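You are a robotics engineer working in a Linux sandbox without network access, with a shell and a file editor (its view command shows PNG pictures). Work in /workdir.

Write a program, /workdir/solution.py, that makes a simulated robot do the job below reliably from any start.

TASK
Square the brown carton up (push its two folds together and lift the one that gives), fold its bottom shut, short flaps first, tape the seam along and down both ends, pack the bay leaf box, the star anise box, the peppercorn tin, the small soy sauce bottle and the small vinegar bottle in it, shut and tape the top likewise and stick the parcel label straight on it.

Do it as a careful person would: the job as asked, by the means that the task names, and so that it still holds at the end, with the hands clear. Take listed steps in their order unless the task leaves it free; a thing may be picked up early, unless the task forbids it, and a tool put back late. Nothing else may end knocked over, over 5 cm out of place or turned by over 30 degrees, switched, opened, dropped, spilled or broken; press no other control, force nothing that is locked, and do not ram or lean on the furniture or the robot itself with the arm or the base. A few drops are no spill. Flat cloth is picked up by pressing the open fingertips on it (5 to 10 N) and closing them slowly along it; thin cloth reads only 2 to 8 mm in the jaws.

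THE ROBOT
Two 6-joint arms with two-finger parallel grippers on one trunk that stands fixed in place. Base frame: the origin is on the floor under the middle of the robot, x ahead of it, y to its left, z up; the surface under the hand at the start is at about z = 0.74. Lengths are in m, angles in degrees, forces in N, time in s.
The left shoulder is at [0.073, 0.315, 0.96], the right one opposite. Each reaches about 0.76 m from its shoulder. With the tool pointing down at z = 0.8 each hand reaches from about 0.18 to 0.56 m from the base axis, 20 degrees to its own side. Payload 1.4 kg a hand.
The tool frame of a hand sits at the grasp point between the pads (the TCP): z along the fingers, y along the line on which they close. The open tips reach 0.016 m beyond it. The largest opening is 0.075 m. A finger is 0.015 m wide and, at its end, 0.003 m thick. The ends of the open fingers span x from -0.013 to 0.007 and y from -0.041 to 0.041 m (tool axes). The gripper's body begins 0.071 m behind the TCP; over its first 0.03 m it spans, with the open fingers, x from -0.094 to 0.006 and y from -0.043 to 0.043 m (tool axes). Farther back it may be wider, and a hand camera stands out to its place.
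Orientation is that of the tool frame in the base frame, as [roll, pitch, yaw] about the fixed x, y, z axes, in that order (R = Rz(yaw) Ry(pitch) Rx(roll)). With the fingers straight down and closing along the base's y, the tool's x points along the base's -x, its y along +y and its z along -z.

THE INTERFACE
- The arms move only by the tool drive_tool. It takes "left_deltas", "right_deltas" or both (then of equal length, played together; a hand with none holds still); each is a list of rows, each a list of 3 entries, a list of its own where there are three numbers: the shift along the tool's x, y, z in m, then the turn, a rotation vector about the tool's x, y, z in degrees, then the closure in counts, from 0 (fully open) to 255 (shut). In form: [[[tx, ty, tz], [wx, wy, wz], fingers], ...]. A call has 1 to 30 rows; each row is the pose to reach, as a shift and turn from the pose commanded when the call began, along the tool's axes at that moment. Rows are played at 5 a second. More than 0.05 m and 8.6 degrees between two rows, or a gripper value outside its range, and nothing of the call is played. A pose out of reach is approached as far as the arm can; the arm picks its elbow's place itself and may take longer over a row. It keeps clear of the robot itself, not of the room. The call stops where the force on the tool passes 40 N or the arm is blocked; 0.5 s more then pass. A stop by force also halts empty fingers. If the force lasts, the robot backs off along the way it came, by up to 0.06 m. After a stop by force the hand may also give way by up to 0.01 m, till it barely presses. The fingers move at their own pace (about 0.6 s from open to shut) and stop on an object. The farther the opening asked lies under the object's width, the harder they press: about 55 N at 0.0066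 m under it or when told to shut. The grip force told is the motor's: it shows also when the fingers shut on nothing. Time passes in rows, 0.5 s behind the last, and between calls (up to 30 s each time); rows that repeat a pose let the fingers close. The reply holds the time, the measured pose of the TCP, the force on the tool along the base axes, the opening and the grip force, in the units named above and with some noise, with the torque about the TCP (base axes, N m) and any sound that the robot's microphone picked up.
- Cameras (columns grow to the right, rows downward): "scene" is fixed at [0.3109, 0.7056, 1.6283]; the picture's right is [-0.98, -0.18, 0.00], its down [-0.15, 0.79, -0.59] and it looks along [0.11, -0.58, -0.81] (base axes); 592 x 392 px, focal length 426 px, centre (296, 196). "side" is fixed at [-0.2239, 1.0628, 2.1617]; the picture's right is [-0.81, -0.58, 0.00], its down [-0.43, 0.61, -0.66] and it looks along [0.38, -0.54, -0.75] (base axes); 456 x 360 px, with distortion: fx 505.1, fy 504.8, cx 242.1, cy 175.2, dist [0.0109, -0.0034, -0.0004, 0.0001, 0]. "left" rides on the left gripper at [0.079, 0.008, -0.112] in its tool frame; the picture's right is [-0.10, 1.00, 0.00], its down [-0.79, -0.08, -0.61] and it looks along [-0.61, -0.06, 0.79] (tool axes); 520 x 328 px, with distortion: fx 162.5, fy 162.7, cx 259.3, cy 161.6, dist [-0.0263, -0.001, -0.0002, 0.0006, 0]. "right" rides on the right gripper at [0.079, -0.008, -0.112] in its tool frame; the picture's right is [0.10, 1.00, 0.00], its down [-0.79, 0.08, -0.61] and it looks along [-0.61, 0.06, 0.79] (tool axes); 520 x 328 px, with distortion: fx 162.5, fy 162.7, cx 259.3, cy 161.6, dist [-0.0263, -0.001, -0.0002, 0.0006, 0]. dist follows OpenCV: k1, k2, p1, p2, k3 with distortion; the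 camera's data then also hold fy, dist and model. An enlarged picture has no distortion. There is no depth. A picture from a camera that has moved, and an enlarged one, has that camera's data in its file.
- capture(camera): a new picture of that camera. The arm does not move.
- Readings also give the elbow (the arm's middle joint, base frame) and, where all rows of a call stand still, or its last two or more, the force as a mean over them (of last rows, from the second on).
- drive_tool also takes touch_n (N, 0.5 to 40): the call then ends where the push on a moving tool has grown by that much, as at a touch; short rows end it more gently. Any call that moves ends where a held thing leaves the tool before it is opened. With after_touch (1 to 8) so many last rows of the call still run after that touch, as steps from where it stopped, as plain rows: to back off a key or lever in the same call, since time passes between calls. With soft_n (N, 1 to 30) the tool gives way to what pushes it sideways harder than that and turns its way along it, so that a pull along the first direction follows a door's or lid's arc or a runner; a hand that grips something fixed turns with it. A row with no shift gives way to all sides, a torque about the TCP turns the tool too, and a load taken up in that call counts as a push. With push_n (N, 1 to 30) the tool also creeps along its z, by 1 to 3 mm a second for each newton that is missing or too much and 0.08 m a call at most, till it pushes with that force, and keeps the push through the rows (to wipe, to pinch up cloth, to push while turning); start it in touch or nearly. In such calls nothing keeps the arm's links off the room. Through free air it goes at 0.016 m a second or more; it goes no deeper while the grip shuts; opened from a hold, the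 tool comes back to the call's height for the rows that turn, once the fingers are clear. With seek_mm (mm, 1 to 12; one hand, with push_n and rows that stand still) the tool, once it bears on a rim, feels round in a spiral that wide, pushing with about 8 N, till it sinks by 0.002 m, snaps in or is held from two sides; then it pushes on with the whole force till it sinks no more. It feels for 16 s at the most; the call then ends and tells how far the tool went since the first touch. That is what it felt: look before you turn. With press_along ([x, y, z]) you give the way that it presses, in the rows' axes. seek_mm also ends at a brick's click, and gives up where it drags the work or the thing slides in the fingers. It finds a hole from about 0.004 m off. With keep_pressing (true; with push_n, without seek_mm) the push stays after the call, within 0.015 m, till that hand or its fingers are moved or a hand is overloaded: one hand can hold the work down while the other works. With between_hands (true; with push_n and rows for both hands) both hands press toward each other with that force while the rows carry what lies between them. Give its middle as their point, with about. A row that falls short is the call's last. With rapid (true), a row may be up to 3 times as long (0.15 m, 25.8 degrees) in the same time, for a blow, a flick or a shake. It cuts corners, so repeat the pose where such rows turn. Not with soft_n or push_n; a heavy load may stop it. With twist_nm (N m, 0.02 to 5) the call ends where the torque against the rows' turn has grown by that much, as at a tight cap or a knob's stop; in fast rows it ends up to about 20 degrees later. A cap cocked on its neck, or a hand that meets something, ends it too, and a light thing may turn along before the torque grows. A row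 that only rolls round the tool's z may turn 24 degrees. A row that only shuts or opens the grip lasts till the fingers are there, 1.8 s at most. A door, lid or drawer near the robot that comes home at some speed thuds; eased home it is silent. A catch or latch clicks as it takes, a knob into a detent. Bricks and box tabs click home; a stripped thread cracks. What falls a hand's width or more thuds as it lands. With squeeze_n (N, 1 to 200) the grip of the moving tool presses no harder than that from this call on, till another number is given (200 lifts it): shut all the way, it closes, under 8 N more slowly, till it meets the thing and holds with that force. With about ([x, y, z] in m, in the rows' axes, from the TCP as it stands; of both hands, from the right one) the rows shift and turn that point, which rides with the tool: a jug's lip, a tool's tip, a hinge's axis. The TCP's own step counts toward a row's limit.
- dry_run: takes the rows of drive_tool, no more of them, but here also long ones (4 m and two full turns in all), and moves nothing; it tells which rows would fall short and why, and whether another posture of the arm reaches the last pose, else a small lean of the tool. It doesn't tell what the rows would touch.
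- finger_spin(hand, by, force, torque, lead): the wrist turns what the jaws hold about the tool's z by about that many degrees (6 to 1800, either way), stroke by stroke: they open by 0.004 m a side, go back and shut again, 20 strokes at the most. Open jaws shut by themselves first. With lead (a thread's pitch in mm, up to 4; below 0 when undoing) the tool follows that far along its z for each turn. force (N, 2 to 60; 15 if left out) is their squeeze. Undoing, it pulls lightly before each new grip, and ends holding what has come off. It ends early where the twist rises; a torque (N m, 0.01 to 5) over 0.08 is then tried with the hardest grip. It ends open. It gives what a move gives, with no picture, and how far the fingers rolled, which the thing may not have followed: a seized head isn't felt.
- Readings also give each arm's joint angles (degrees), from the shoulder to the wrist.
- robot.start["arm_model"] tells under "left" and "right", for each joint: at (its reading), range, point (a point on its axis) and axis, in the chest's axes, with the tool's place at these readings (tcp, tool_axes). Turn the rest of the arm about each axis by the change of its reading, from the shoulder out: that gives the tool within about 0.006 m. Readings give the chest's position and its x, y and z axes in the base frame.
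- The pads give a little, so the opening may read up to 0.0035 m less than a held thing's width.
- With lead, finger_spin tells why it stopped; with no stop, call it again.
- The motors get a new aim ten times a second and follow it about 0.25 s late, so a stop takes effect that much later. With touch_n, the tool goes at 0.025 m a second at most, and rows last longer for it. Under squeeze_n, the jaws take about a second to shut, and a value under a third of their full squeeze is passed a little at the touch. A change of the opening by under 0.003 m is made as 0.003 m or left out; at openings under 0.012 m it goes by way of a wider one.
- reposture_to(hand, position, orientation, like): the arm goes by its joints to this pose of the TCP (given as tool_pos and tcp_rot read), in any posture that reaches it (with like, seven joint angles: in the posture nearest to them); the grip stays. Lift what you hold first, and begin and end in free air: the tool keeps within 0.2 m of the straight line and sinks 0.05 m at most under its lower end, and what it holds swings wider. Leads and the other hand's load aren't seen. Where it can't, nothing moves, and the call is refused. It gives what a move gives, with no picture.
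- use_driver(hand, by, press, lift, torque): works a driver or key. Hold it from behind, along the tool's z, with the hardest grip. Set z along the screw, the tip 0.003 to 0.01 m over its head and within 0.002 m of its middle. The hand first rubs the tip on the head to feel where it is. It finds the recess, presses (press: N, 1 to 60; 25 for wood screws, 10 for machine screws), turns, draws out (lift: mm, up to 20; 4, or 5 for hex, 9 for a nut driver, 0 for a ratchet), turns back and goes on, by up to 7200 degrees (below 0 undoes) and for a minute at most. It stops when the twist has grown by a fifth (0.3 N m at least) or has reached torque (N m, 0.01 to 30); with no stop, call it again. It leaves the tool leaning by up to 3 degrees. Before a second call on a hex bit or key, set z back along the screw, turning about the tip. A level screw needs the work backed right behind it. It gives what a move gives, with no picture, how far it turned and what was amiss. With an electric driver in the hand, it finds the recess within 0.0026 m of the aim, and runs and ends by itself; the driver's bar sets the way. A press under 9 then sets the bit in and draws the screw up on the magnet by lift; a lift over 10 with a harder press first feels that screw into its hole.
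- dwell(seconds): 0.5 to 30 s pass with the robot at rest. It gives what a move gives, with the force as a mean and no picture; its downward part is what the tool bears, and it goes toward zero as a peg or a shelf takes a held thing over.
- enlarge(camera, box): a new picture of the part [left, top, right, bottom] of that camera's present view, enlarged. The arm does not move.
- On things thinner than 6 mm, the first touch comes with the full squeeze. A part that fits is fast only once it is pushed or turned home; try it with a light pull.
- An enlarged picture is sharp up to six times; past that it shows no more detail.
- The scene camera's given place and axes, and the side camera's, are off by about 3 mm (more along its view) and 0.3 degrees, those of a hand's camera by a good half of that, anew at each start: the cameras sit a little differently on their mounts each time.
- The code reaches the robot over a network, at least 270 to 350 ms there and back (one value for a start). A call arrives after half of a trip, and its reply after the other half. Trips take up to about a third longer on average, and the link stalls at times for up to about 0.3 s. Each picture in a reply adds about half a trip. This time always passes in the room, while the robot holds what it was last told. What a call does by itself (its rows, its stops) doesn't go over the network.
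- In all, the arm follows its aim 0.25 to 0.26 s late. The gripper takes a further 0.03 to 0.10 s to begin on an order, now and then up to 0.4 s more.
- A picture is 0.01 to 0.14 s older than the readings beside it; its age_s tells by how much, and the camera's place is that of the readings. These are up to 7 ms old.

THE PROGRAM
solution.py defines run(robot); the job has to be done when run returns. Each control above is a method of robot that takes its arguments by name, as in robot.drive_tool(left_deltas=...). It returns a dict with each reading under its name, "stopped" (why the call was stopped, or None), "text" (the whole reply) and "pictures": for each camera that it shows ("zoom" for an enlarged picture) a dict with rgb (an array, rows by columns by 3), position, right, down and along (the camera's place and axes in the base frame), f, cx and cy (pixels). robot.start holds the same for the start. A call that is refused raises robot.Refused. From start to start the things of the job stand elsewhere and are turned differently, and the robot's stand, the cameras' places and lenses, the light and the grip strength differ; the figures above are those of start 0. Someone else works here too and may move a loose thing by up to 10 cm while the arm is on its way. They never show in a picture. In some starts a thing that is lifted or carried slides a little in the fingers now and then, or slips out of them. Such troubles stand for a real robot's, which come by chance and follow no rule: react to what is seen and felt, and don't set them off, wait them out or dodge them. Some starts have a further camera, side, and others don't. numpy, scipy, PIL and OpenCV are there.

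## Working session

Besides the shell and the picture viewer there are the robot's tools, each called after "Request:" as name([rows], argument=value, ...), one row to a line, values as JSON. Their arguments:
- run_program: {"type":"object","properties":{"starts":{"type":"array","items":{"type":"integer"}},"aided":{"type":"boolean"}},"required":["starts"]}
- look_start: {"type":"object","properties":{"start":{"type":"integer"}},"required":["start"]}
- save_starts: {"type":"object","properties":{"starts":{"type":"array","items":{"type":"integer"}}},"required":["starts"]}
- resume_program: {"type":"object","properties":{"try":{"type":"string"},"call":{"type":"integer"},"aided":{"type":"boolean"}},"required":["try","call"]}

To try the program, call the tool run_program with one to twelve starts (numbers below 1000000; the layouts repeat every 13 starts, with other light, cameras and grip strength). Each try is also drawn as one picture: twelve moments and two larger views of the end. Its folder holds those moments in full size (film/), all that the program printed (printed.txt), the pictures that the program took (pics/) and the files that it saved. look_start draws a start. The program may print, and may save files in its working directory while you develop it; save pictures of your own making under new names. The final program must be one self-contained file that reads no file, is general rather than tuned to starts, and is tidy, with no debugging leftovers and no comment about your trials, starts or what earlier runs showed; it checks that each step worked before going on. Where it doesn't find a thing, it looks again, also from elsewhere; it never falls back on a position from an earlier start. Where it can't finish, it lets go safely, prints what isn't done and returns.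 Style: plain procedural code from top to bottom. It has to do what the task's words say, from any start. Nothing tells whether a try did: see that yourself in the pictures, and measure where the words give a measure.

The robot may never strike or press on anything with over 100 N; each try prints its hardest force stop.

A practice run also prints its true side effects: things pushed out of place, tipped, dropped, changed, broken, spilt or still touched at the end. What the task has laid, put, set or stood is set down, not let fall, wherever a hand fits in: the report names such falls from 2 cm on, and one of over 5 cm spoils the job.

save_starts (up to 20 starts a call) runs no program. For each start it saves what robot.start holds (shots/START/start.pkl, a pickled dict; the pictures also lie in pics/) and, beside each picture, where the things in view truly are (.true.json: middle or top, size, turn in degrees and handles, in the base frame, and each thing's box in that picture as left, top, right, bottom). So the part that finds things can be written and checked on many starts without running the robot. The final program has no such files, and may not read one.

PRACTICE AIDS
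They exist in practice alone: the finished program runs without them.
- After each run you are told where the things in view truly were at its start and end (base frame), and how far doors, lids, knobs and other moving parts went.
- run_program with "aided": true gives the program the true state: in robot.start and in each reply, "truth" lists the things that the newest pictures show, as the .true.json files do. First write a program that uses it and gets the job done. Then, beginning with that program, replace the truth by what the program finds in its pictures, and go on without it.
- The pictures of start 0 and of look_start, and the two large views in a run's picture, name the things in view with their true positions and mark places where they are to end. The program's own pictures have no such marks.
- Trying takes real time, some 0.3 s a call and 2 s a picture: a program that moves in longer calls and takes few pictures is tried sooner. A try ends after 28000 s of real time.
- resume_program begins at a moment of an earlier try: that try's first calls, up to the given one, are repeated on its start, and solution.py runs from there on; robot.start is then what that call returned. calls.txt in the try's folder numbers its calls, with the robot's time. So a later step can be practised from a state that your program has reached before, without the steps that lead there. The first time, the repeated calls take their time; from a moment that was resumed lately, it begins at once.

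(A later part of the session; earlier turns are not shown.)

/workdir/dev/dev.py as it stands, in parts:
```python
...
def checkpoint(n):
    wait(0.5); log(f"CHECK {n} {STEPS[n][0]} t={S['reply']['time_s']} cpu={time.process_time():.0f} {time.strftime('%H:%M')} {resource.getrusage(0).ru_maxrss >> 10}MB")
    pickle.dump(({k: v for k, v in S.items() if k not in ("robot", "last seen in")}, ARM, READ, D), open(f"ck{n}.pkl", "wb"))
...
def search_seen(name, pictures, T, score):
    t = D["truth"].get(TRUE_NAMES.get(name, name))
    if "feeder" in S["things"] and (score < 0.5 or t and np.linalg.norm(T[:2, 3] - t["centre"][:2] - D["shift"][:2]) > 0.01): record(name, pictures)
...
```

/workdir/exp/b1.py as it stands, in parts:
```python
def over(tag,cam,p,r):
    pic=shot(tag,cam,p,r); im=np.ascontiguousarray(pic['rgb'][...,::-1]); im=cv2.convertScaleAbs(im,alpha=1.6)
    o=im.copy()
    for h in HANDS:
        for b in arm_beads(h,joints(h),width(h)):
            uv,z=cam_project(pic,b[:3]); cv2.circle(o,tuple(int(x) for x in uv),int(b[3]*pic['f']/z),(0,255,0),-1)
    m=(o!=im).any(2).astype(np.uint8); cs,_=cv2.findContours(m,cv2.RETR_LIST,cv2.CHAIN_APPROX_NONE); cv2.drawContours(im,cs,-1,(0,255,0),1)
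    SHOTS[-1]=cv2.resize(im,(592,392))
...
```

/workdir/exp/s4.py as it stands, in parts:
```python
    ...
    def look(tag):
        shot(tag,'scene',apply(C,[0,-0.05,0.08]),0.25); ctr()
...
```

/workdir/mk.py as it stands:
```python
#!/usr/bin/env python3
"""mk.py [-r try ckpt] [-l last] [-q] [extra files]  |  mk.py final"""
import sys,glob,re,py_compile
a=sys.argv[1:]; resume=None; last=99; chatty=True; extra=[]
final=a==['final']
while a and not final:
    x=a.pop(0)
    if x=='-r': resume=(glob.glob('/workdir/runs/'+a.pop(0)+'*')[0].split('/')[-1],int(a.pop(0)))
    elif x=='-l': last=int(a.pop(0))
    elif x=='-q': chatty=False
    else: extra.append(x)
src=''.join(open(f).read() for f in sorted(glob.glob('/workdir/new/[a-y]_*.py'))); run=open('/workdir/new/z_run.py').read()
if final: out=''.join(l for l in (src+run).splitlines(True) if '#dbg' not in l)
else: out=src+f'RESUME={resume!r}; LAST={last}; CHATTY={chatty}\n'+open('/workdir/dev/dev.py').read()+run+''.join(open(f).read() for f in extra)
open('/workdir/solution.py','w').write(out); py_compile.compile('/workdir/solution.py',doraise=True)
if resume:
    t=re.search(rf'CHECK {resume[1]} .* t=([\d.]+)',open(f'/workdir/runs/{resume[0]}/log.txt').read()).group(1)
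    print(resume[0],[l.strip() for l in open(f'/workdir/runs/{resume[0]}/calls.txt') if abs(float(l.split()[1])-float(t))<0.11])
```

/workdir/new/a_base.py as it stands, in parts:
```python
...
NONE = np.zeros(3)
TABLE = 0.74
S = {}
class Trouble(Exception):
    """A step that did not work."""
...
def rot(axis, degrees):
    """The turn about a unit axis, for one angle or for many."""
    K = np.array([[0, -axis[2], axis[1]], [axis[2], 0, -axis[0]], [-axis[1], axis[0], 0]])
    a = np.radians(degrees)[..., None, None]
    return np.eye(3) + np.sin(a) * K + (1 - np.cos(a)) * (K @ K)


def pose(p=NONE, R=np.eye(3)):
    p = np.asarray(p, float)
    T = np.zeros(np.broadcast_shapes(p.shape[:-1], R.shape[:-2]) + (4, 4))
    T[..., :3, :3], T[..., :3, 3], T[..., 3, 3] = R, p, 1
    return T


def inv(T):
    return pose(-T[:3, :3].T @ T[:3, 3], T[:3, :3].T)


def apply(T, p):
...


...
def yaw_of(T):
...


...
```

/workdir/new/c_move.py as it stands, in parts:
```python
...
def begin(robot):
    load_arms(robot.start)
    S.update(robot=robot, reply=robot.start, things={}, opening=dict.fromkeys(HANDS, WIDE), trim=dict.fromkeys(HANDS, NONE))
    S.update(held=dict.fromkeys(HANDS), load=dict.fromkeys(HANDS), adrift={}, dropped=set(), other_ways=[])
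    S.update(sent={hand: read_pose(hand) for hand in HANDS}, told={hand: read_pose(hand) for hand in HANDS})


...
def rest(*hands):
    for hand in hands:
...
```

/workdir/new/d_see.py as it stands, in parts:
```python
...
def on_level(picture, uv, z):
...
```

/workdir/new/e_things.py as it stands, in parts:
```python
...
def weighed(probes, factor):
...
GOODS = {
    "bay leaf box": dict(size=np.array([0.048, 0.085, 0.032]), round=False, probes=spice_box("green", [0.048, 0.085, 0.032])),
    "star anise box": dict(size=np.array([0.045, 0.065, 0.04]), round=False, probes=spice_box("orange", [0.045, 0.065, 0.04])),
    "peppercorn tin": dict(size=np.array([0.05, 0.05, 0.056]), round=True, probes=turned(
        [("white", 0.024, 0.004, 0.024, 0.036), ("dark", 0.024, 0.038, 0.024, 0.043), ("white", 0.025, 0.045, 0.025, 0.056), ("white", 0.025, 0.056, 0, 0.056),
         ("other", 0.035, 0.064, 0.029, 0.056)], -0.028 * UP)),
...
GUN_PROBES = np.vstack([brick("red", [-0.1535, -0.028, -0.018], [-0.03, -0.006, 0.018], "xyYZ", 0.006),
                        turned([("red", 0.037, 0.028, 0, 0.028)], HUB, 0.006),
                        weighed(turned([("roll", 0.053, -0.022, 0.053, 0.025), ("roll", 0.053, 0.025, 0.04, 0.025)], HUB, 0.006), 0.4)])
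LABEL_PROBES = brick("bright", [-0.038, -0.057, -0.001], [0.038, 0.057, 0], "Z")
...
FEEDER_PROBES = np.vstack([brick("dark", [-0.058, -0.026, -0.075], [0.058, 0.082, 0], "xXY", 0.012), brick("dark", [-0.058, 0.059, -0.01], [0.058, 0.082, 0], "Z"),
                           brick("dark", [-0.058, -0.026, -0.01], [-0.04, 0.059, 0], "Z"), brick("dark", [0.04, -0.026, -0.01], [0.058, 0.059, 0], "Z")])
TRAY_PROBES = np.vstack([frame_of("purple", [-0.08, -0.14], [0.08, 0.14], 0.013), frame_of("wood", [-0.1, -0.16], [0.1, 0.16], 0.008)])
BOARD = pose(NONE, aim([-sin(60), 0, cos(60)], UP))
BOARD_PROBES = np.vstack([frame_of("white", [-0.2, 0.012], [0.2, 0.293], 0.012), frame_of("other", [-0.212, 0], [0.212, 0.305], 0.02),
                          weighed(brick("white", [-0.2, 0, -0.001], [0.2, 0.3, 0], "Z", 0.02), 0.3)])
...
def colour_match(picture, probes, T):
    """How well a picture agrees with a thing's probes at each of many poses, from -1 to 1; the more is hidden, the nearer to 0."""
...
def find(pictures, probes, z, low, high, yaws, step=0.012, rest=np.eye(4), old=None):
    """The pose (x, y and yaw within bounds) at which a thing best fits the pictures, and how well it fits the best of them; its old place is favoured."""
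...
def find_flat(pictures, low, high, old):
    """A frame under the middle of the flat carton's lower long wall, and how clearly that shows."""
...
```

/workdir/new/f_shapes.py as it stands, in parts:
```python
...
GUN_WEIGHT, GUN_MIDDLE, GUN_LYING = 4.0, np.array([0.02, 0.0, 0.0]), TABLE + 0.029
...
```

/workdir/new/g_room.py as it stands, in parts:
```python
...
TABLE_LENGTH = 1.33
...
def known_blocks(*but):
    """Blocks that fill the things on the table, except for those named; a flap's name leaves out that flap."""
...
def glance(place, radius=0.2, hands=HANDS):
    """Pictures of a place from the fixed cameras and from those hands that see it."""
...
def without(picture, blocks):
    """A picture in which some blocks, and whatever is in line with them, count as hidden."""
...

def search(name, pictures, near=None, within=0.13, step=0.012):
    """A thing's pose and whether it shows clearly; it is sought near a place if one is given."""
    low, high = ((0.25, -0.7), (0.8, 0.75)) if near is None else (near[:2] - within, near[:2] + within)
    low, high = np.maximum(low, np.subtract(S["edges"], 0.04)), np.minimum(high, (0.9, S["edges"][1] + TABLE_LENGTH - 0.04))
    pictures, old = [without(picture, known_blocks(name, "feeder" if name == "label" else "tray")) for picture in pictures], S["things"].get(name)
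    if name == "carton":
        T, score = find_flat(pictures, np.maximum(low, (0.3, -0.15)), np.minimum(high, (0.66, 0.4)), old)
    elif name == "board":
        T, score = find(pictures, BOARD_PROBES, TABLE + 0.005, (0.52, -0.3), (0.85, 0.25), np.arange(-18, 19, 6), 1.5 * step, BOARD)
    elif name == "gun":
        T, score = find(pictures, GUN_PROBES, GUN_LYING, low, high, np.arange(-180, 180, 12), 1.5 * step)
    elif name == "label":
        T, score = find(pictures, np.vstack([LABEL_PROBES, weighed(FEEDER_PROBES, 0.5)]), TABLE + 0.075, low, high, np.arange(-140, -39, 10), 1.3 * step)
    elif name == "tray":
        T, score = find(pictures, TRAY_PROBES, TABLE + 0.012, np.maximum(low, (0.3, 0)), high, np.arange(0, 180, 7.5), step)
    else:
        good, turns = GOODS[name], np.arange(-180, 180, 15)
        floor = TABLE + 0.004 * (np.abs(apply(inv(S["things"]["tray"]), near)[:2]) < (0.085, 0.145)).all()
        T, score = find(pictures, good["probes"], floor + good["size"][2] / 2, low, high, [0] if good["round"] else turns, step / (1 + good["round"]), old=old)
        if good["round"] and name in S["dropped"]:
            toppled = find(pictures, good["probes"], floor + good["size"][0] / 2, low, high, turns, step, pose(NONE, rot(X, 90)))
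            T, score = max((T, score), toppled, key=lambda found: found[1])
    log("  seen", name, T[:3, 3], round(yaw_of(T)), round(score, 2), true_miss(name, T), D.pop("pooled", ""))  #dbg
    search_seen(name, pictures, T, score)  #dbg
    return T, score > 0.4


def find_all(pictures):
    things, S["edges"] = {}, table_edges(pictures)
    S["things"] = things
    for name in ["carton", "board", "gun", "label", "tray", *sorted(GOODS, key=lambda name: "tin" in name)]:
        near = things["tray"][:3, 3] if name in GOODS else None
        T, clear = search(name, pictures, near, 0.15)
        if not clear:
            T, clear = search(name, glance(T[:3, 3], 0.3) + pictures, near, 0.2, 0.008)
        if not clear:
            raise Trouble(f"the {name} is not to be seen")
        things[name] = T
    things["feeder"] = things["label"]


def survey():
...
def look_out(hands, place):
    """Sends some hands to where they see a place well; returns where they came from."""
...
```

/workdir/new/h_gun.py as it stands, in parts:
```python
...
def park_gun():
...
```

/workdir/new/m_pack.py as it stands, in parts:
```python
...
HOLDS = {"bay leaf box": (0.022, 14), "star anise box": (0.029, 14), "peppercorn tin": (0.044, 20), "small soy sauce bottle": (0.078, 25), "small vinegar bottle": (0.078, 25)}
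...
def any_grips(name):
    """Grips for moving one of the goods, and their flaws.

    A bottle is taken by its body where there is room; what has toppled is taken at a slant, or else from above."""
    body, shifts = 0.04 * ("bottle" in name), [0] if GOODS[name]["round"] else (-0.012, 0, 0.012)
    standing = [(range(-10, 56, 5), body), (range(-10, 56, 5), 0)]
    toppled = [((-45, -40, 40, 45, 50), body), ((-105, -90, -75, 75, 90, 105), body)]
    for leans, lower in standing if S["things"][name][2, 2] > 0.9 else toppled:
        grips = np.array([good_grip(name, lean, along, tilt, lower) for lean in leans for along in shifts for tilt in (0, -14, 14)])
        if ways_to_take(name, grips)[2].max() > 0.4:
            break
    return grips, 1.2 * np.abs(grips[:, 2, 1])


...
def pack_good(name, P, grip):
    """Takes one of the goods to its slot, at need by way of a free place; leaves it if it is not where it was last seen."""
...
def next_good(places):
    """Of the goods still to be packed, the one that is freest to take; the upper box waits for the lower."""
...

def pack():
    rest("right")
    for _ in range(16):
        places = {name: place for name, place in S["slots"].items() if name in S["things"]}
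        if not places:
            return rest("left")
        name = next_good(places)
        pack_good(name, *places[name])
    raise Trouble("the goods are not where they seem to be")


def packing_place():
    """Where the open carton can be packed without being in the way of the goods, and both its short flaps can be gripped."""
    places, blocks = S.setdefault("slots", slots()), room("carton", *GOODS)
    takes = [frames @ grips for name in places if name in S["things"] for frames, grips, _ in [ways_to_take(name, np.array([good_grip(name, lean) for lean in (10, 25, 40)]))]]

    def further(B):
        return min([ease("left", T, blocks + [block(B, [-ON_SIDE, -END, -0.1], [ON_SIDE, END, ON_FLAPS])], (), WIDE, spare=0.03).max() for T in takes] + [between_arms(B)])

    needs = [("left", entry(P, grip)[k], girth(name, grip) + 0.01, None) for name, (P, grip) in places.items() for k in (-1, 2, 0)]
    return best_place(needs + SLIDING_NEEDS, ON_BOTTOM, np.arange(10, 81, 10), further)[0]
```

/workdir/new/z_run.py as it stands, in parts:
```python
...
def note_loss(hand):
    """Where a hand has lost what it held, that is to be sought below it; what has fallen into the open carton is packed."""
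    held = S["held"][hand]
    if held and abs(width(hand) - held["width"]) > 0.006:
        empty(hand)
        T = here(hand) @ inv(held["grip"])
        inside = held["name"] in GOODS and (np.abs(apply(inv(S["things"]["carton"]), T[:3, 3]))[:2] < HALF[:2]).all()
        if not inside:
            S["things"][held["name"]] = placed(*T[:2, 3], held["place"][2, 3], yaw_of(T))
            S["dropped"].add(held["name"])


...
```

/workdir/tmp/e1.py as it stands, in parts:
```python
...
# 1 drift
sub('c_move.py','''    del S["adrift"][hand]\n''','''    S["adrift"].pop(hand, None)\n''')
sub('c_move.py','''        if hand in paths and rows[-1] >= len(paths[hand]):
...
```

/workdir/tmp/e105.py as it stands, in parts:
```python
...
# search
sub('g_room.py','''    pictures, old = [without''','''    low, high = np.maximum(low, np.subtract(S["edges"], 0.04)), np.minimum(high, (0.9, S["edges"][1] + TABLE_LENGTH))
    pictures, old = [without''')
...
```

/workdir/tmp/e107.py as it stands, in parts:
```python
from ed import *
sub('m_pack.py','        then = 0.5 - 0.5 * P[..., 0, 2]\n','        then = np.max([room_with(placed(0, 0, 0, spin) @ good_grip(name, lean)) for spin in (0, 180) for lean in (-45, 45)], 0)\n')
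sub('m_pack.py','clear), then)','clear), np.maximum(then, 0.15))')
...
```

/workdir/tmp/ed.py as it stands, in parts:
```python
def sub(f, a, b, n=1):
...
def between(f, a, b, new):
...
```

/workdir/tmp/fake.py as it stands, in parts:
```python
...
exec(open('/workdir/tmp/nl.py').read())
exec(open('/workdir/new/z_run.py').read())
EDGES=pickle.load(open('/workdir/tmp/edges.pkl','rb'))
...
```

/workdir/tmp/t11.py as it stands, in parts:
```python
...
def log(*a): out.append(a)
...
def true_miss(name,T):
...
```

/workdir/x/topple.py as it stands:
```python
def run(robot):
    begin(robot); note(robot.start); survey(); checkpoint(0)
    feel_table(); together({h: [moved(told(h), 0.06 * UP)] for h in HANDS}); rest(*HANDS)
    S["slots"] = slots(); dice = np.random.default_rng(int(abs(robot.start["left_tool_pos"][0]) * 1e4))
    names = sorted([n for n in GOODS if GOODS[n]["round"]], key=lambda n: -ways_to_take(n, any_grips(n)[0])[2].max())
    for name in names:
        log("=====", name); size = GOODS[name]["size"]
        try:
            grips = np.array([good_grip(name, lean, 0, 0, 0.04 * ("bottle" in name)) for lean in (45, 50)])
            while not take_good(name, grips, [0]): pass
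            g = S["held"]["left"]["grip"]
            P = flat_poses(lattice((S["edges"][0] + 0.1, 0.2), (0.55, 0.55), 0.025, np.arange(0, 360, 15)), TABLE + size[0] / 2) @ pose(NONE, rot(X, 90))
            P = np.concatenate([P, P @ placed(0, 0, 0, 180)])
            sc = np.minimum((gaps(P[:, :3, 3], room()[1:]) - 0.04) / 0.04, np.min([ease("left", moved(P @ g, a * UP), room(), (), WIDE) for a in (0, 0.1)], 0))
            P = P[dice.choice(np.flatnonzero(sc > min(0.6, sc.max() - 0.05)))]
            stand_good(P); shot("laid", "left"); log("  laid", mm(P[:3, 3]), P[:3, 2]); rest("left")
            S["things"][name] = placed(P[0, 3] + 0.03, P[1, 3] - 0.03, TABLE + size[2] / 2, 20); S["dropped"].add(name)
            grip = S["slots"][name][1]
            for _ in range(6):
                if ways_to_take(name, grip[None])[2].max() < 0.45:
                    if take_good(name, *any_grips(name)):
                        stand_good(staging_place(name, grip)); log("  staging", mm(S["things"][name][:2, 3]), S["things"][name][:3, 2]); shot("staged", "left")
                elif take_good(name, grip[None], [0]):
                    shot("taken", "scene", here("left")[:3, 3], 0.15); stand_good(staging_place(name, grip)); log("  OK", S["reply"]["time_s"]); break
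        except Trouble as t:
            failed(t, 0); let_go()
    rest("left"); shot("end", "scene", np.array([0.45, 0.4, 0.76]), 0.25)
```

```bash
cd /workdir/tmp; cat > e108.py <<'EOF'
from ed import *
between('g_room.py','def search(name','def find_all','''def over_table(picture):
    """A picture in which whatever is seen against the floor or the shelf counts as hidden."""
    spots = on_level(picture, np.indices(picture["sight"].shape)[::-1].transpose(1, 2, 0), TABLE)
    return dict(picture, sight=picture["sight"] * ((spots[..., 0] > S["edges"][0]) & (spots[..., 1] < S["edges"][1] + TABLE_LENGTH)))


def find_good(name, pictures, low, high, step, any_way):
    """The pose and the score of one of the goods, standing or lying as it last did; with any_way a round one may do either."""
    good, old, pictures = GOODS[name], S["things"].get(name), [over_table(picture) for picture in pictures]
    floor = TABLE + 0.004 * (np.abs(apply(inv(S["things"]["tray"]), [*(low + high) / 2, TABLE])[:2]) < (0.085, 0.145)).all()

    def fit(toppled):
        yaws, z = [0] if good["round"] and not toppled else np.arange(-180, 180, 15), floor + good["size"][0 if toppled else 2] / 2
        return find(pictures, good["probes"], z, low, high, yaws, step / (1 + (len(yaws) == 1)), pose(NONE, rot(X, 90 * toppled)), None if any_way else old)

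    fits = map(fit, (False, True) if any_way and good["round"] else [old is not None and old[2, 2] < 0.9])
    return max(fits, key=lambda found: sum(colour_match(picture, good["probes"], found[0][None])[0] for picture in pictures))


def search(name, pictures, near=None, within=0.13, step=0.012, any_way=False):
    """A thing's pose and whether it shows clearly; it is sought near a place if one is given."""
    low, high = ((0.25, -0.7), (0.8, 0.75)) if near is None else (near[:2] - within, near[:2] + within)
    pictures = [without(picture, known_blocks(name, "feeder" if name == "label" else "tray")) for picture in pictures]
    if name == "carton":
        T, score = find_flat(pictures, np.maximum(low, (0.3, -0.15)), np.minimum(high, (0.66, 0.4)), S["things"].get(name))
    elif name == "board":
        T, score = find(pictures, BOARD_PROBES, TABLE + 0.005, (0.52, -0.3), (0.85, 0.25), np.arange(-18, 19, 6), 1.5 * step, BOARD)
    elif name == "gun":
        T, score = find(pictures, GUN_PROBES, GUN_LYING, low, high, np.arange(-180, 180, 12), 1.5 * step)
    elif name == "label":
        T, score = find(pictures, np.vstack([LABEL_PROBES, weighed(FEEDER_PROBES, 0.5)]), TABLE + 0.075, low, high, np.arange(-140, -39, 10), 1.3 * step)
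    elif name == "tray":
        T, score = find(pictures, TRAY_PROBES, TABLE + 0.012, np.maximum(low, (0.3, 0)), high, np.arange(0, 180, 7.5), step)
    else:
        T, score = find_good(name, pictures, low, high, step, any_way)
    log("  seen", name, T[:3, 3], round(yaw_of(T)), round(score, 2), true_miss(name, T), D.pop("pooled", ""))  #dbg
    search_seen(name, pictures, T, score)  #dbg
    return T, score > 0.4


''')
sub('m_pack.py','''    toppled = [((-45, -40, 40, 45, 50), body), ((-105, -90, -75, 75, 90, 105), body)]''','''    toppled = [(leans, HOLDS[name][0] - 0.031) for leans in ((-45, -40, 40, 45, 50), (-105, -90, -75, 75, 90, 105))]''')
sub('m_pack.py','''    body, shifts = 0.04 * ("bottle" in name), [0] if GOODS[name]["round"] else (-0.012, 0, 0.012)
    standing = [(range(-10, 56, 5), body), (range(-10, 56, 5), 0)]
''','''    shifts = [0] if GOODS[name]["round"] else (-0.012, 0, 0.012)
    standing = [(range(-10, 56, 5), lower) for lower in (0.04 * ("bottle" in name), 0)]
''')
between('m_pack.py','def pack():','def packing_place','''def find_lost(name):
    """Looks from two sides for one of the goods that may have fallen over."""
    place = S["things"][name][:3, 3]
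    pictures = glance(place, 0.3, ["left"])
    look_out(["left"], place)
    T, clear = search(name, pictures + [look("left")], place, 0.2, 0.012, any_way=True)
    if not clear:
        raise Trouble(f"the {name} is not to be seen")
    S["things"][name] = T


def pack():
    rest("right")
    if S.get("last good") in S["things"]:
        find_lost(S["last good"])
    for _ in range(16):
        places = {name: place for name, place in S["slots"].items() if name in S["things"]}
        if not places:
            return rest("left")
        name = S["last good"] = next_good(places)
        pack_good(name, *places[name])
    raise Trouble("the goods are not where they seem to be")


''')
sub('z_run.py','''            S["dropped"].add(held["name"])
''','')
sub('c_move.py',' dropped=set(),','')
sub('x/topple.py','survey(); checkpoint(0)','survey(); park_gun(); checkpoint(0)')
sub('x/topple.py','0.04 * ("bottle" in name))','HOLDS[name][0] - 0.031)')
sub('x/topple.py','S["dropped"].add(name)','find_lost(name)')
EOF
python3 e108.py; cd ..; grep -n "dropped" new/*.py tmp/t11.py; cat tmp/t11.py
```

```text
tmp/t11.py:14:    S.clear(); S.update(things={},dropped=set(),upper=None,lower=None); P=r['pictures']
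exec(open('nl.py').read())
# full survey benchmark
TN={"gun": "red tape gun", "label": "parcel label", "carton": "brown carton"}
out=[]
def log(*a): out.append(a)
def glance(*a): return []
def true_miss(name,T):
    t=r['truth'].get(TN.get(name,name))
    if not t: return ''
    e=T[:2,3]-t['centre'][:2]-r['shift'][:2]; y=wrap(yaw_of(T)-t['yaw']-90*(name=='carton')) if name not in GOODS or not GOODS[name]['round'] else 0
    return f"{np.linalg.norm(e)*1000:.0f}/{abs(y):.0f}"+(' BAD' if np.linalg.norm(e)>0.02 or abs(y)>15 else '')
for f in sorted(glob.glob('sv/*%s*.pkl'%(sys.argv[1] if len(sys.argv)>1 else ''))):
    r=pickle.load(open(f,'rb')); out.clear(); t0=time.time()
    S.clear(); S.update(things={},dropped=set(),upper=None,lower=None); P=r['pictures']
    if os.environ.get('NOSIDE'): P=[p for p in P if p['camera']!='side']
    try: find_all(P)
    except Trouble as e: print(e)
    print(f[3:-4],' | '.join(f"{a[1].replace('small ','')[:4]} {a[4]:.2f} {a[5]} {a[6][:2]}" for a in out if a[0].strip()=='seen'),f"{time.time()-t0:.0f}s")
```

```bash
cd /workdir; ./mk.py -q x/topple.py; cd tmp; sed -i 's/^def glance/def search_seen(*a): pass\ndef glance/' t11.py; ls sv | wc -l; (NOSIDE=1 OMP_NUM_THREADS=1 nohup python3 t11.py > t11_new.txt 2>&1 &)
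```

```text
8
```

Request:
run_program(starts=[4,2,47,63], aided=true)

```text
start 4: the program ran to its end; ended at 535 s after 270 calls; force stops 0; side effects: none; picture: runs/106_start4/film.png
truly, at the start (base frame, m): brown carton middle [0.389, 0.051, 0.742], turned -87.0 degrees; bay leaf box middle [0.619, 0.267, 0.76], turned 63.0 degrees; brown carton inside top [0.345, 0.049, 0.818], turned -87.0 degrees; star anise box middle [0.503, 0.326, 0.764], turned 63.0 degrees; peppercorn tin middle [0.505, 0.418, 0.772], turned 63.0 degrees; small soy sauce bottle middle [0.692, 0.324, 0.784], turned 63.0 degrees; small vinegar bottle middle [0.599, 0.372, 0.784], turned 63.0 degrees; parcel label middle [0.423, -0.459, 0.815], turned -91.0 degrees; brown carton back bottom flap middle [0.308, -0.103, 0.751], turned to 0.0 degrees (shut 90.0, open 0.0); brown carton front bottom flap middle [0.3, 0.047, 0.742], turned to 0.0 degrees (shut 90.0, open 0.0); brown carton left bottom flap middle [0.303, 0.082, 0.748], turned to 0.0 degrees (shut 90.0, open 0.0); brown carton back wall middle [0.396, -0.099, 0.751], turned to 178.0 degrees (shut 90.0, open 0.0); brown carton left wall middle [0.388, 0.086, 0.748], turned to 2.0 degrees (shut 90.0, open 0.0); brown carton back top flap middle [0.485, -0.095, 0.751], turned to 0.0 degrees (shut 90.0, open 0.0); brown carton front top flap middle [0.478, 0.055, 0.742], turned to 0.0 degrees (shut 90.0, open 0.0); brown carton left top flap middle [0.472, 0.09, 0.748], turned to 0.0 degrees (shut 90.0, open 0.0)
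truly, at the end (base frame, m): brown carton middle [0.389, 0.051, 0.742], turned -87.0 degrees; bay leaf box middle [0.619, 0.267, 0.76], turned 63.0 degrees; brown carton inside top [0.345, 0.049, 0.818], turned -87.0 degrees; star anise box middle [0.503, 0.326, 0.764], turned 63.0 degrees; peppercorn tin middle [0.425, 0.226, 0.768], turned 41.0 degrees; small soy sauce bottle middle [0.328, 0.248, 0.781], turned -156.0 degrees; small vinegar bottle middle [0.375, 0.425, 0.781], turned 62.0 degrees; parcel label middle [0.423, -0.459, 0.815], turned -91.0 degrees; label feeder middle [0.449, -0.459, 0.777], turned -91.0 degrees; brown carton right bottom flap middle [0.313, -0.138, 0.744], turned to -0.0 degrees (shut 90.0, open 0.0); red tape gun middle [0.282, -0.576, 0.769], turned 10.0 degrees; brown carton back bottom flap middle [0.308, -0.103, 0.751], turned to 0.0 degrees (shut 90.0, open 0.0); brown carton left bottom flap middle [0.303, 0.082, 0.748], turned to 0.0 degrees (shut 90.0, open 0.0); brown carton back wall middle [0.396, -0.099, 0.751], turned to 178.0 degrees (shut 90.0, open 0.0); brown carton left wall middle [0.388, 0.086, 0.748], turned to 2.0 degrees (shut 90.0, open 0.0); brown carton front bottom flap middle [0.3, 0.047, 0.742], turned to 0.0 degrees (shut 90.0, open 0.0)
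truly, parts that move: brown carton back bottom flap turns from 90 (shut) to 0 (open) degrees: 0 at the start, 0 to 0 on the way, 0 at the end; brown carton front bottom flap turns from 90 (shut) to 0 (open) degrees: 0 at the start, 0 to 0 on the way, 0 at the end; brown carton left bottom flap turns from 90 (shut) to 0 (open) degrees: 0 at the start, 0 to 0 on the way, 0 at the end; brown carton back wall turns from 90 (shut) to 0 (open) degrees: 178 at the start, 178 to 178 on the way, 178 at the end; brown carton left wall turns from 90 (shut) to 0 (open) degrees: 2 at the start, 2 to 2 on the way, 2 at the end; brown carton back top flap turns from 90 (shut) to 0 (open) degrees: 0 at the start, 0 to 0 on the way, 0 at the end; brown carton front top flap turns from 90 (shut) to 0 (open) degrees: 0 at the start, 0 to 0 on the way, 0 at the end; brown carton left top flap turns from 90 (shut) to 0 (open) degrees: 0 at the start, 0 to 0 on the way, 0 at the end

start 2: the program ran to its end; ended at 592 s after 296 calls; force stops 0; side effects: none; picture: runs/106_start2/film.png
truly, at the start (base frame, m): brown carton middle [0.51, 0.1, 0.742], turned -90.0 degrees; bay leaf box middle [0.653, 0.414, 0.76], turned 132.0 degrees; brown carton inside top [0.465, 0.1, 0.818], turned -90.0 degrees; star anise box middle [0.556, 0.327, 0.764], turned 132.0 degrees; peppercorn tin middle [0.472, 0.36, 0.772], turned 132.0 degrees; small soy sauce bottle middle [0.625, 0.503, 0.784], turned 132.0 degrees; small vinegar bottle middle [0.548, 0.433, 0.784], turned 132.0 degrees; parcel label middle [0.477, -0.403, 0.815], turned -99.0 degrees; brown carton back bottom flap middle [0.421, -0.05, 0.751], turned to 0.0 degrees (shut 90.0, open 0.0); brown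 carton front bottom flap middle [0.421, 0.1, 0.742], turned to 0.0 degrees (shut 90.0, open 0.0); brown carton left bottom flap middle [0.425, 0.135, 0.748], turned to 0.0 degrees (shut 90.0, open 0.0); brown carton back wall middle [0.51, -0.05, 0.751], turned to 178.0 degrees (shut 90.0, open 0.0); brown carton right wall middle [0.51, -0.085, 0.744], turned to 2.0 degrees (shut 90.0, open 0.0); brown carton left wall middle [0.51, 0.135, 0.748], turned to 2.0 degrees (shut 90.0, open 0.0); brown carton back top flap middle [0.599, -0.05, 0.751], turned to 0.0 degrees (shut 90.0, open 0.0); brown carton front top flap middle [0.599, 0.1, 0.742], turned to 0.0 degrees (shut 90.0, open 0.0)
truly, at the end (base frame, m): brown carton middle [0.515, 0.058, 0.742], turned -96.0 degrees; bay leaf box middle [0.653, 0.414, 0.76], turned 132.0 degrees; brown carton inside top [0.471, 0.062, 0.818], turned -96.0 degrees; star anise box middle [0.557, 0.327, 0.764], turned 132.0 degrees; peppercorn tin middle [0.528, 0.575, 0.768], turned 128.0 degrees; small soy sauce bottle middle [0.428, 0.472, 0.781], turned 87.0 degrees; small vinegar bottle middle [0.402, 0.237, 0.781], turned -62.0 degrees; parcel label middle [0.477, -0.403, 0.815], turned -99.0 degrees; label feeder middle [0.502, -0.407, 0.777], turned -99.0 degrees; red tape gun middle [0.36, -0.561, 0.769], turned 29.0 degrees; brown carton right bottom flap middle [0.413, -0.118, 0.744], turned to 0.0 degrees (shut 90.0, open 0.0); brown carton left bottom flap middle [0.434, 0.101, 0.748], turned to 0.0 degrees (shut 90.0, open 0.0); brown carton back bottom flap middle [0.412, -0.083, 0.751], turned to 0.0 degrees (shut 90.0, open 0.0); brown carton right wall middle [0.497, -0.127, 0.744], turned to 2.0 degrees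 (shut 90.0, open 0.0); brown carton front bottom flap middle [0.427, 0.066, 0.742], turned to 0.0 degrees (shut 90.0, open 0.0); goods tray middle [0.576, 0.401, 0.746], turned 132.0 degrees
truly, parts that move: brown carton back bottom flap turns from 90 (shut) to 0 (open) degrees: 0 at the start, 0 to 0 on the way, 0 at the end; brown carton front bottom flap turns from 90 (shut) to 0 (open) degrees: 0 at the start, 0 to 0 on the way, 0 at the end; brown carton left bottom flap turns from 90 (shut) to 0 (open) degrees: 0 at the start, 0 to 0 on the way, 0 at the end; brown carton back wall turns from 90 (shut) to 0 (open) degrees: 178 at the start, 178 to 178 on the way, 178 at the end; brown carton right wall turns from 90 (shut) to 0 (open) degrees: 2 at the start, 2 to 2 on the way, 2 at the end; brown carton left wall turns from 90 (shut) to 0 (open) degrees: 2 at the start, 2 to 2 on the way, 2 at the end; brown carton back top flap turns from 90 (shut) to 0 (open) degrees: 0 at the start, 0 to 0 on the way, 0 at the end; brown carton front top flap turns from 90 (shut) to 0 (open) degrees: 0 at the start, 0 to 0 on the way, 0 at the end

start 47: the program ran to its end; ended at 561 s after 282 calls; force stops 0; side effects: none; picture: runs/106_start47/film.png
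truly, at the start (base frame, m): bay leaf box middle [0.483, 0.465, 0.76], turned 18.0 degrees; brown carton inside top [0.365, 0.2, 0.818], turned -90.0 degrees; star anise box middle [0.443, 0.589, 0.764], turned 18.0 degrees; peppercorn tin middle [0.509, 0.652, 0.772], turned 18.0 degrees; small soy sauce bottle middle [0.575, 0.452, 0.784], turned 18.0 degrees; small vinegar bottle middle [0.543, 0.553, 0.784], turned 18.0 degrees; parcel label middle [0.389, -0.308, 0.815], turned -101.0 degrees; brown carton back bottom flap middle [0.321, 0.05, 0.751], turned to 0.0 degrees (shut 90.0, open 0.0); brown carton back wall middle [0.41, 0.05, 0.751], turned to 178.0 degrees (shut 90.0, open 0.0); red tape gun middle [0.409, -0.12, 0.769], turned -7.0 degrees; brown carton front bottom flap middle [0.321, 0.2, 0.742], turned to 0.0 degrees (shut 90.0, open 0.0); brown carton back top flap middle [0.499, 0.05, 0.751], turned to 0.0 degrees (shut 90.0, open 0.0); brown carton left bottom flap middle [0.325, 0.235, 0.748], turned to 0.0 degrees (shut 90.0, open 0.0); brown carton left wall middle [0.41, 0.235, 0.748], turned to 2.0 degrees (shut 90.0, open 0.0); brown carton front top flap middle [0.499, 0.2, 0.742], turned to 0.0 degrees (shut 90.0, open 0.0); brown carton left top flap middle [0.495, 0.235, 0.748], turned to 0.0 degrees (shut 90.0, open 0.0)
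truly, at the end (base frame, m): bay leaf box middle [0.482, 0.467, 0.76], turned 17.0 degrees; brown carton inside top [0.365, 0.2, 0.818], turned -90.0 degrees; star anise box middle [0.443, 0.591, 0.764], turned 17.0 degrees; peppercorn tin middle [0.378, 0.374, 0.768], turned 93.0 degrees; small soy sauce bottle middle [0.354, 0.472, 0.781], turned -17.0 degrees; small vinegar bottle middle [0.33, 0.569, 0.781], turned -23.0 degrees; parcel label middle [0.389, -0.308, 0.815], turned -101.0 degrees; label feeder middle [0.414, -0.313, 0.777], turned -101.0 degrees; brown carton left bottom flap middle [0.324, 0.235, 0.748], turned to 0.0 degrees (shut 90.0, open 0.0); brown carton front bottom flap middle [0.321, 0.2, 0.742], turned to 0.0 degrees (shut 90.0, open 0.0); brown carton left wall middle [0.409, 0.235, 0.748], turned to 2.0 degrees (shut 90.0, open 0.0); brown carton left top flap middle [0.494, 0.236, 0.748], turned to 0.1 degrees (shut 90.0, open 0.0); brown carton front top flap middle [0.498, 0.201, 0.742], turned to 0.0 degrees (shut 90.0, open 0.0); brown carton back bottom flap middle [0.321, 0.05, 0.751], turned to 0.0 degrees (shut 90.0, open 0.0); red tape gun middle [0.561, -0.357, 0.769], turned 60.0 degrees; brown carton back wall middle [0.41, 0.05, 0.751], turned to 178.0 degrees (shut 90.0, open 0.0)
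truly, parts that move: brown carton back bottom flap turns from 90 (shut) to 0 (open) degrees: 0 at the start, 0 to 0 on the way, 0 at the end; brown carton back wall turns from 90 (shut) to 0 (open) degrees: 178 at the start, 178 to 178 on the way, 178 at the end; brown carton front bottom flap turns from 90 (shut) to 0 (open) degrees: 0 at the start, 0 to 0 on the way, 0 at the end; brown carton back top flap turns from 90 (shut) to 0 (open) degrees: 0 at the start, 0 to 0 on the way, 0 at the end; brown carton left bottom flap turns from 90 (shut) to 0 (open) degrees: 0 at the start, 0 to 0 on the way, 0 at the end; brown carton left wall turns from 90 (shut) to 0 (open) degrees: 2 at the start, 2 to 2 on the way, 2 at the end; brown carton front top flap turns from 90 (shut) to 0 (open) degrees: 0 at the start, 0 to 0 on the way, 0 at the end; brown carton left top flap turns from 90 (shut) to 0 (open) degrees: 0 at the start, 0 to 0.1 on the way, 0.1 at the end

start 63: the program ran to its end; ended at 578 s after 271 calls; force stops 0; side effects: none; picture: runs/106_start63/film.png
truly, at the start (base frame, m): brown carton middle [0.46, 0.15, 0.742], turned -90.0 degrees; bay leaf box middle [0.403, 0.52, 0.76], turned -93.0 degrees; brown carton inside top [0.415, 0.15, 0.818], turned -90.0 degrees; star anise box middle [0.533, 0.513, 0.764], turned -93.0 degrees; peppercorn tin middle [0.568, 0.429, 0.772], turned -93.0 degrees; small soy sauce bottle middle [0.358, 0.439, 0.784], turned -93.0 degrees; small vinegar bottle middle [0.463, 0.433, 0.784], turned -93.0 degrees; parcel label middle [0.484, -0.368, 0.815], turned -76.0 degrees; brown carton back bottom flap middle [0.371, 0.0, 0.751], turned to 0.0 degrees (shut 90.0, open 0.0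); brown carton front bottom flap middle [0.371, 0.15, 0.742], turned to 0.0 degrees (shut 90.0, open 0.0); brown carton back wall middle [0.46, 0.0, 0.751], turned to 178.0 degrees (shut 90.0, open 0.0); brown carton left bottom flap middle [0.375, 0.185, 0.748], turned to 0.0 degrees (shut 90.0, open 0.0); goods tray middle [0.466, 0.475, 0.746], turned -93.0 degrees; brown carton left wall middle [0.46, 0.185, 0.748], turned to 2.0 degrees (shut 90.0, open 0.0); red tape gun middle [0.452, -0.18, 0.769], turned -1.0 degrees; brown carton back top flap middle [0.549, 0.0, 0.751], turned to 0.0 degrees (shut 90.0, open 0.0)
truly, at the end (base frame, m): brown carton middle [0.461, 0.15, 0.742], turned -90.0 degrees; bay leaf box middle [0.403, 0.52, 0.76], turned -93.0 degrees; brown carton inside top [0.417, 0.15, 0.819], turned -90.0 degrees; star anise box middle [0.533, 0.513, 0.764], turned -93.0 degrees; peppercorn tin middle [0.388, 0.317, 0.764], turned 149.0 degrees; small soy sauce bottle middle [0.508, 0.32, 0.781], turned 73.0 degrees; small vinegar bottle middle [0.387, 0.644, 0.781], turned 37.0 degrees; parcel label middle [0.484, -0.368, 0.815], turned -76.0 degrees; red tape gun middle [0.325, -0.51, 0.769], turned 29.0 degrees; brown carton left bottom flap middle [0.376, 0.185, 0.748], turned to 0.4 degrees (shut 90.0, open 0.0); brown carton front bottom flap middle [0.372, 0.15, 0.742], turned to -0.0 degrees (shut 90.0, open 0.0); label feeder middle [0.509, -0.362, 0.777], turned -76.0 degrees; brown carton left wall middle [0.461, 0.185, 0.748], turned to 2.0 degrees (shut 90.0, open 0.0); goods tray middle [0.466, 0.475, 0.746], turned -93.0 degrees; brown carton left top flap middle [0.546, 0.184, 0.748], turned to 0.0 degrees (shut 90.0,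 open 0.0); brown carton right bottom flap middle [0.375, -0.035, 0.744], turned to -0.0 degrees (shut 90.0, open 0.0)
truly, parts that move: brown carton back bottom flap turns from 90 (shut) to 0 (open) degrees: 0 at the start, 0 to 0 on the way, 0 at the end; brown carton front bottom flap turns from 90 (shut) to 0 (open) degrees: 0 at the start, 0 to 0 on the way, -0 at the end; brown carton back wall turns from 90 (shut) to 0 (open) degrees: 178 at the start, 178 to 178 on the way, 178 at the end; brown carton left bottom flap turns from 90 (shut) to 0 (open) degrees: 0 at the start, 0 to 0.4 on the way, 0.4 at the end; brown carton left wall turns from 90 (shut) to 0 (open) degrees: 2 at the start, 2 to 2 on the way, 2 at the end; brown carton back top flap turns from 90 (shut) to 0 (open) degrees: 0 at the start, 0 to 0 on the way, 0 at the end; brown carton left top flap turns from 90 (shut) to 0 (open) degrees: 0 at the start, 0 to 0 on the way, 0 at the end; brown carton front top flap turns from 90 (shut) to 0 (open) degrees: 0 at the start, 0 to 0 on the way, 0 at the end
```

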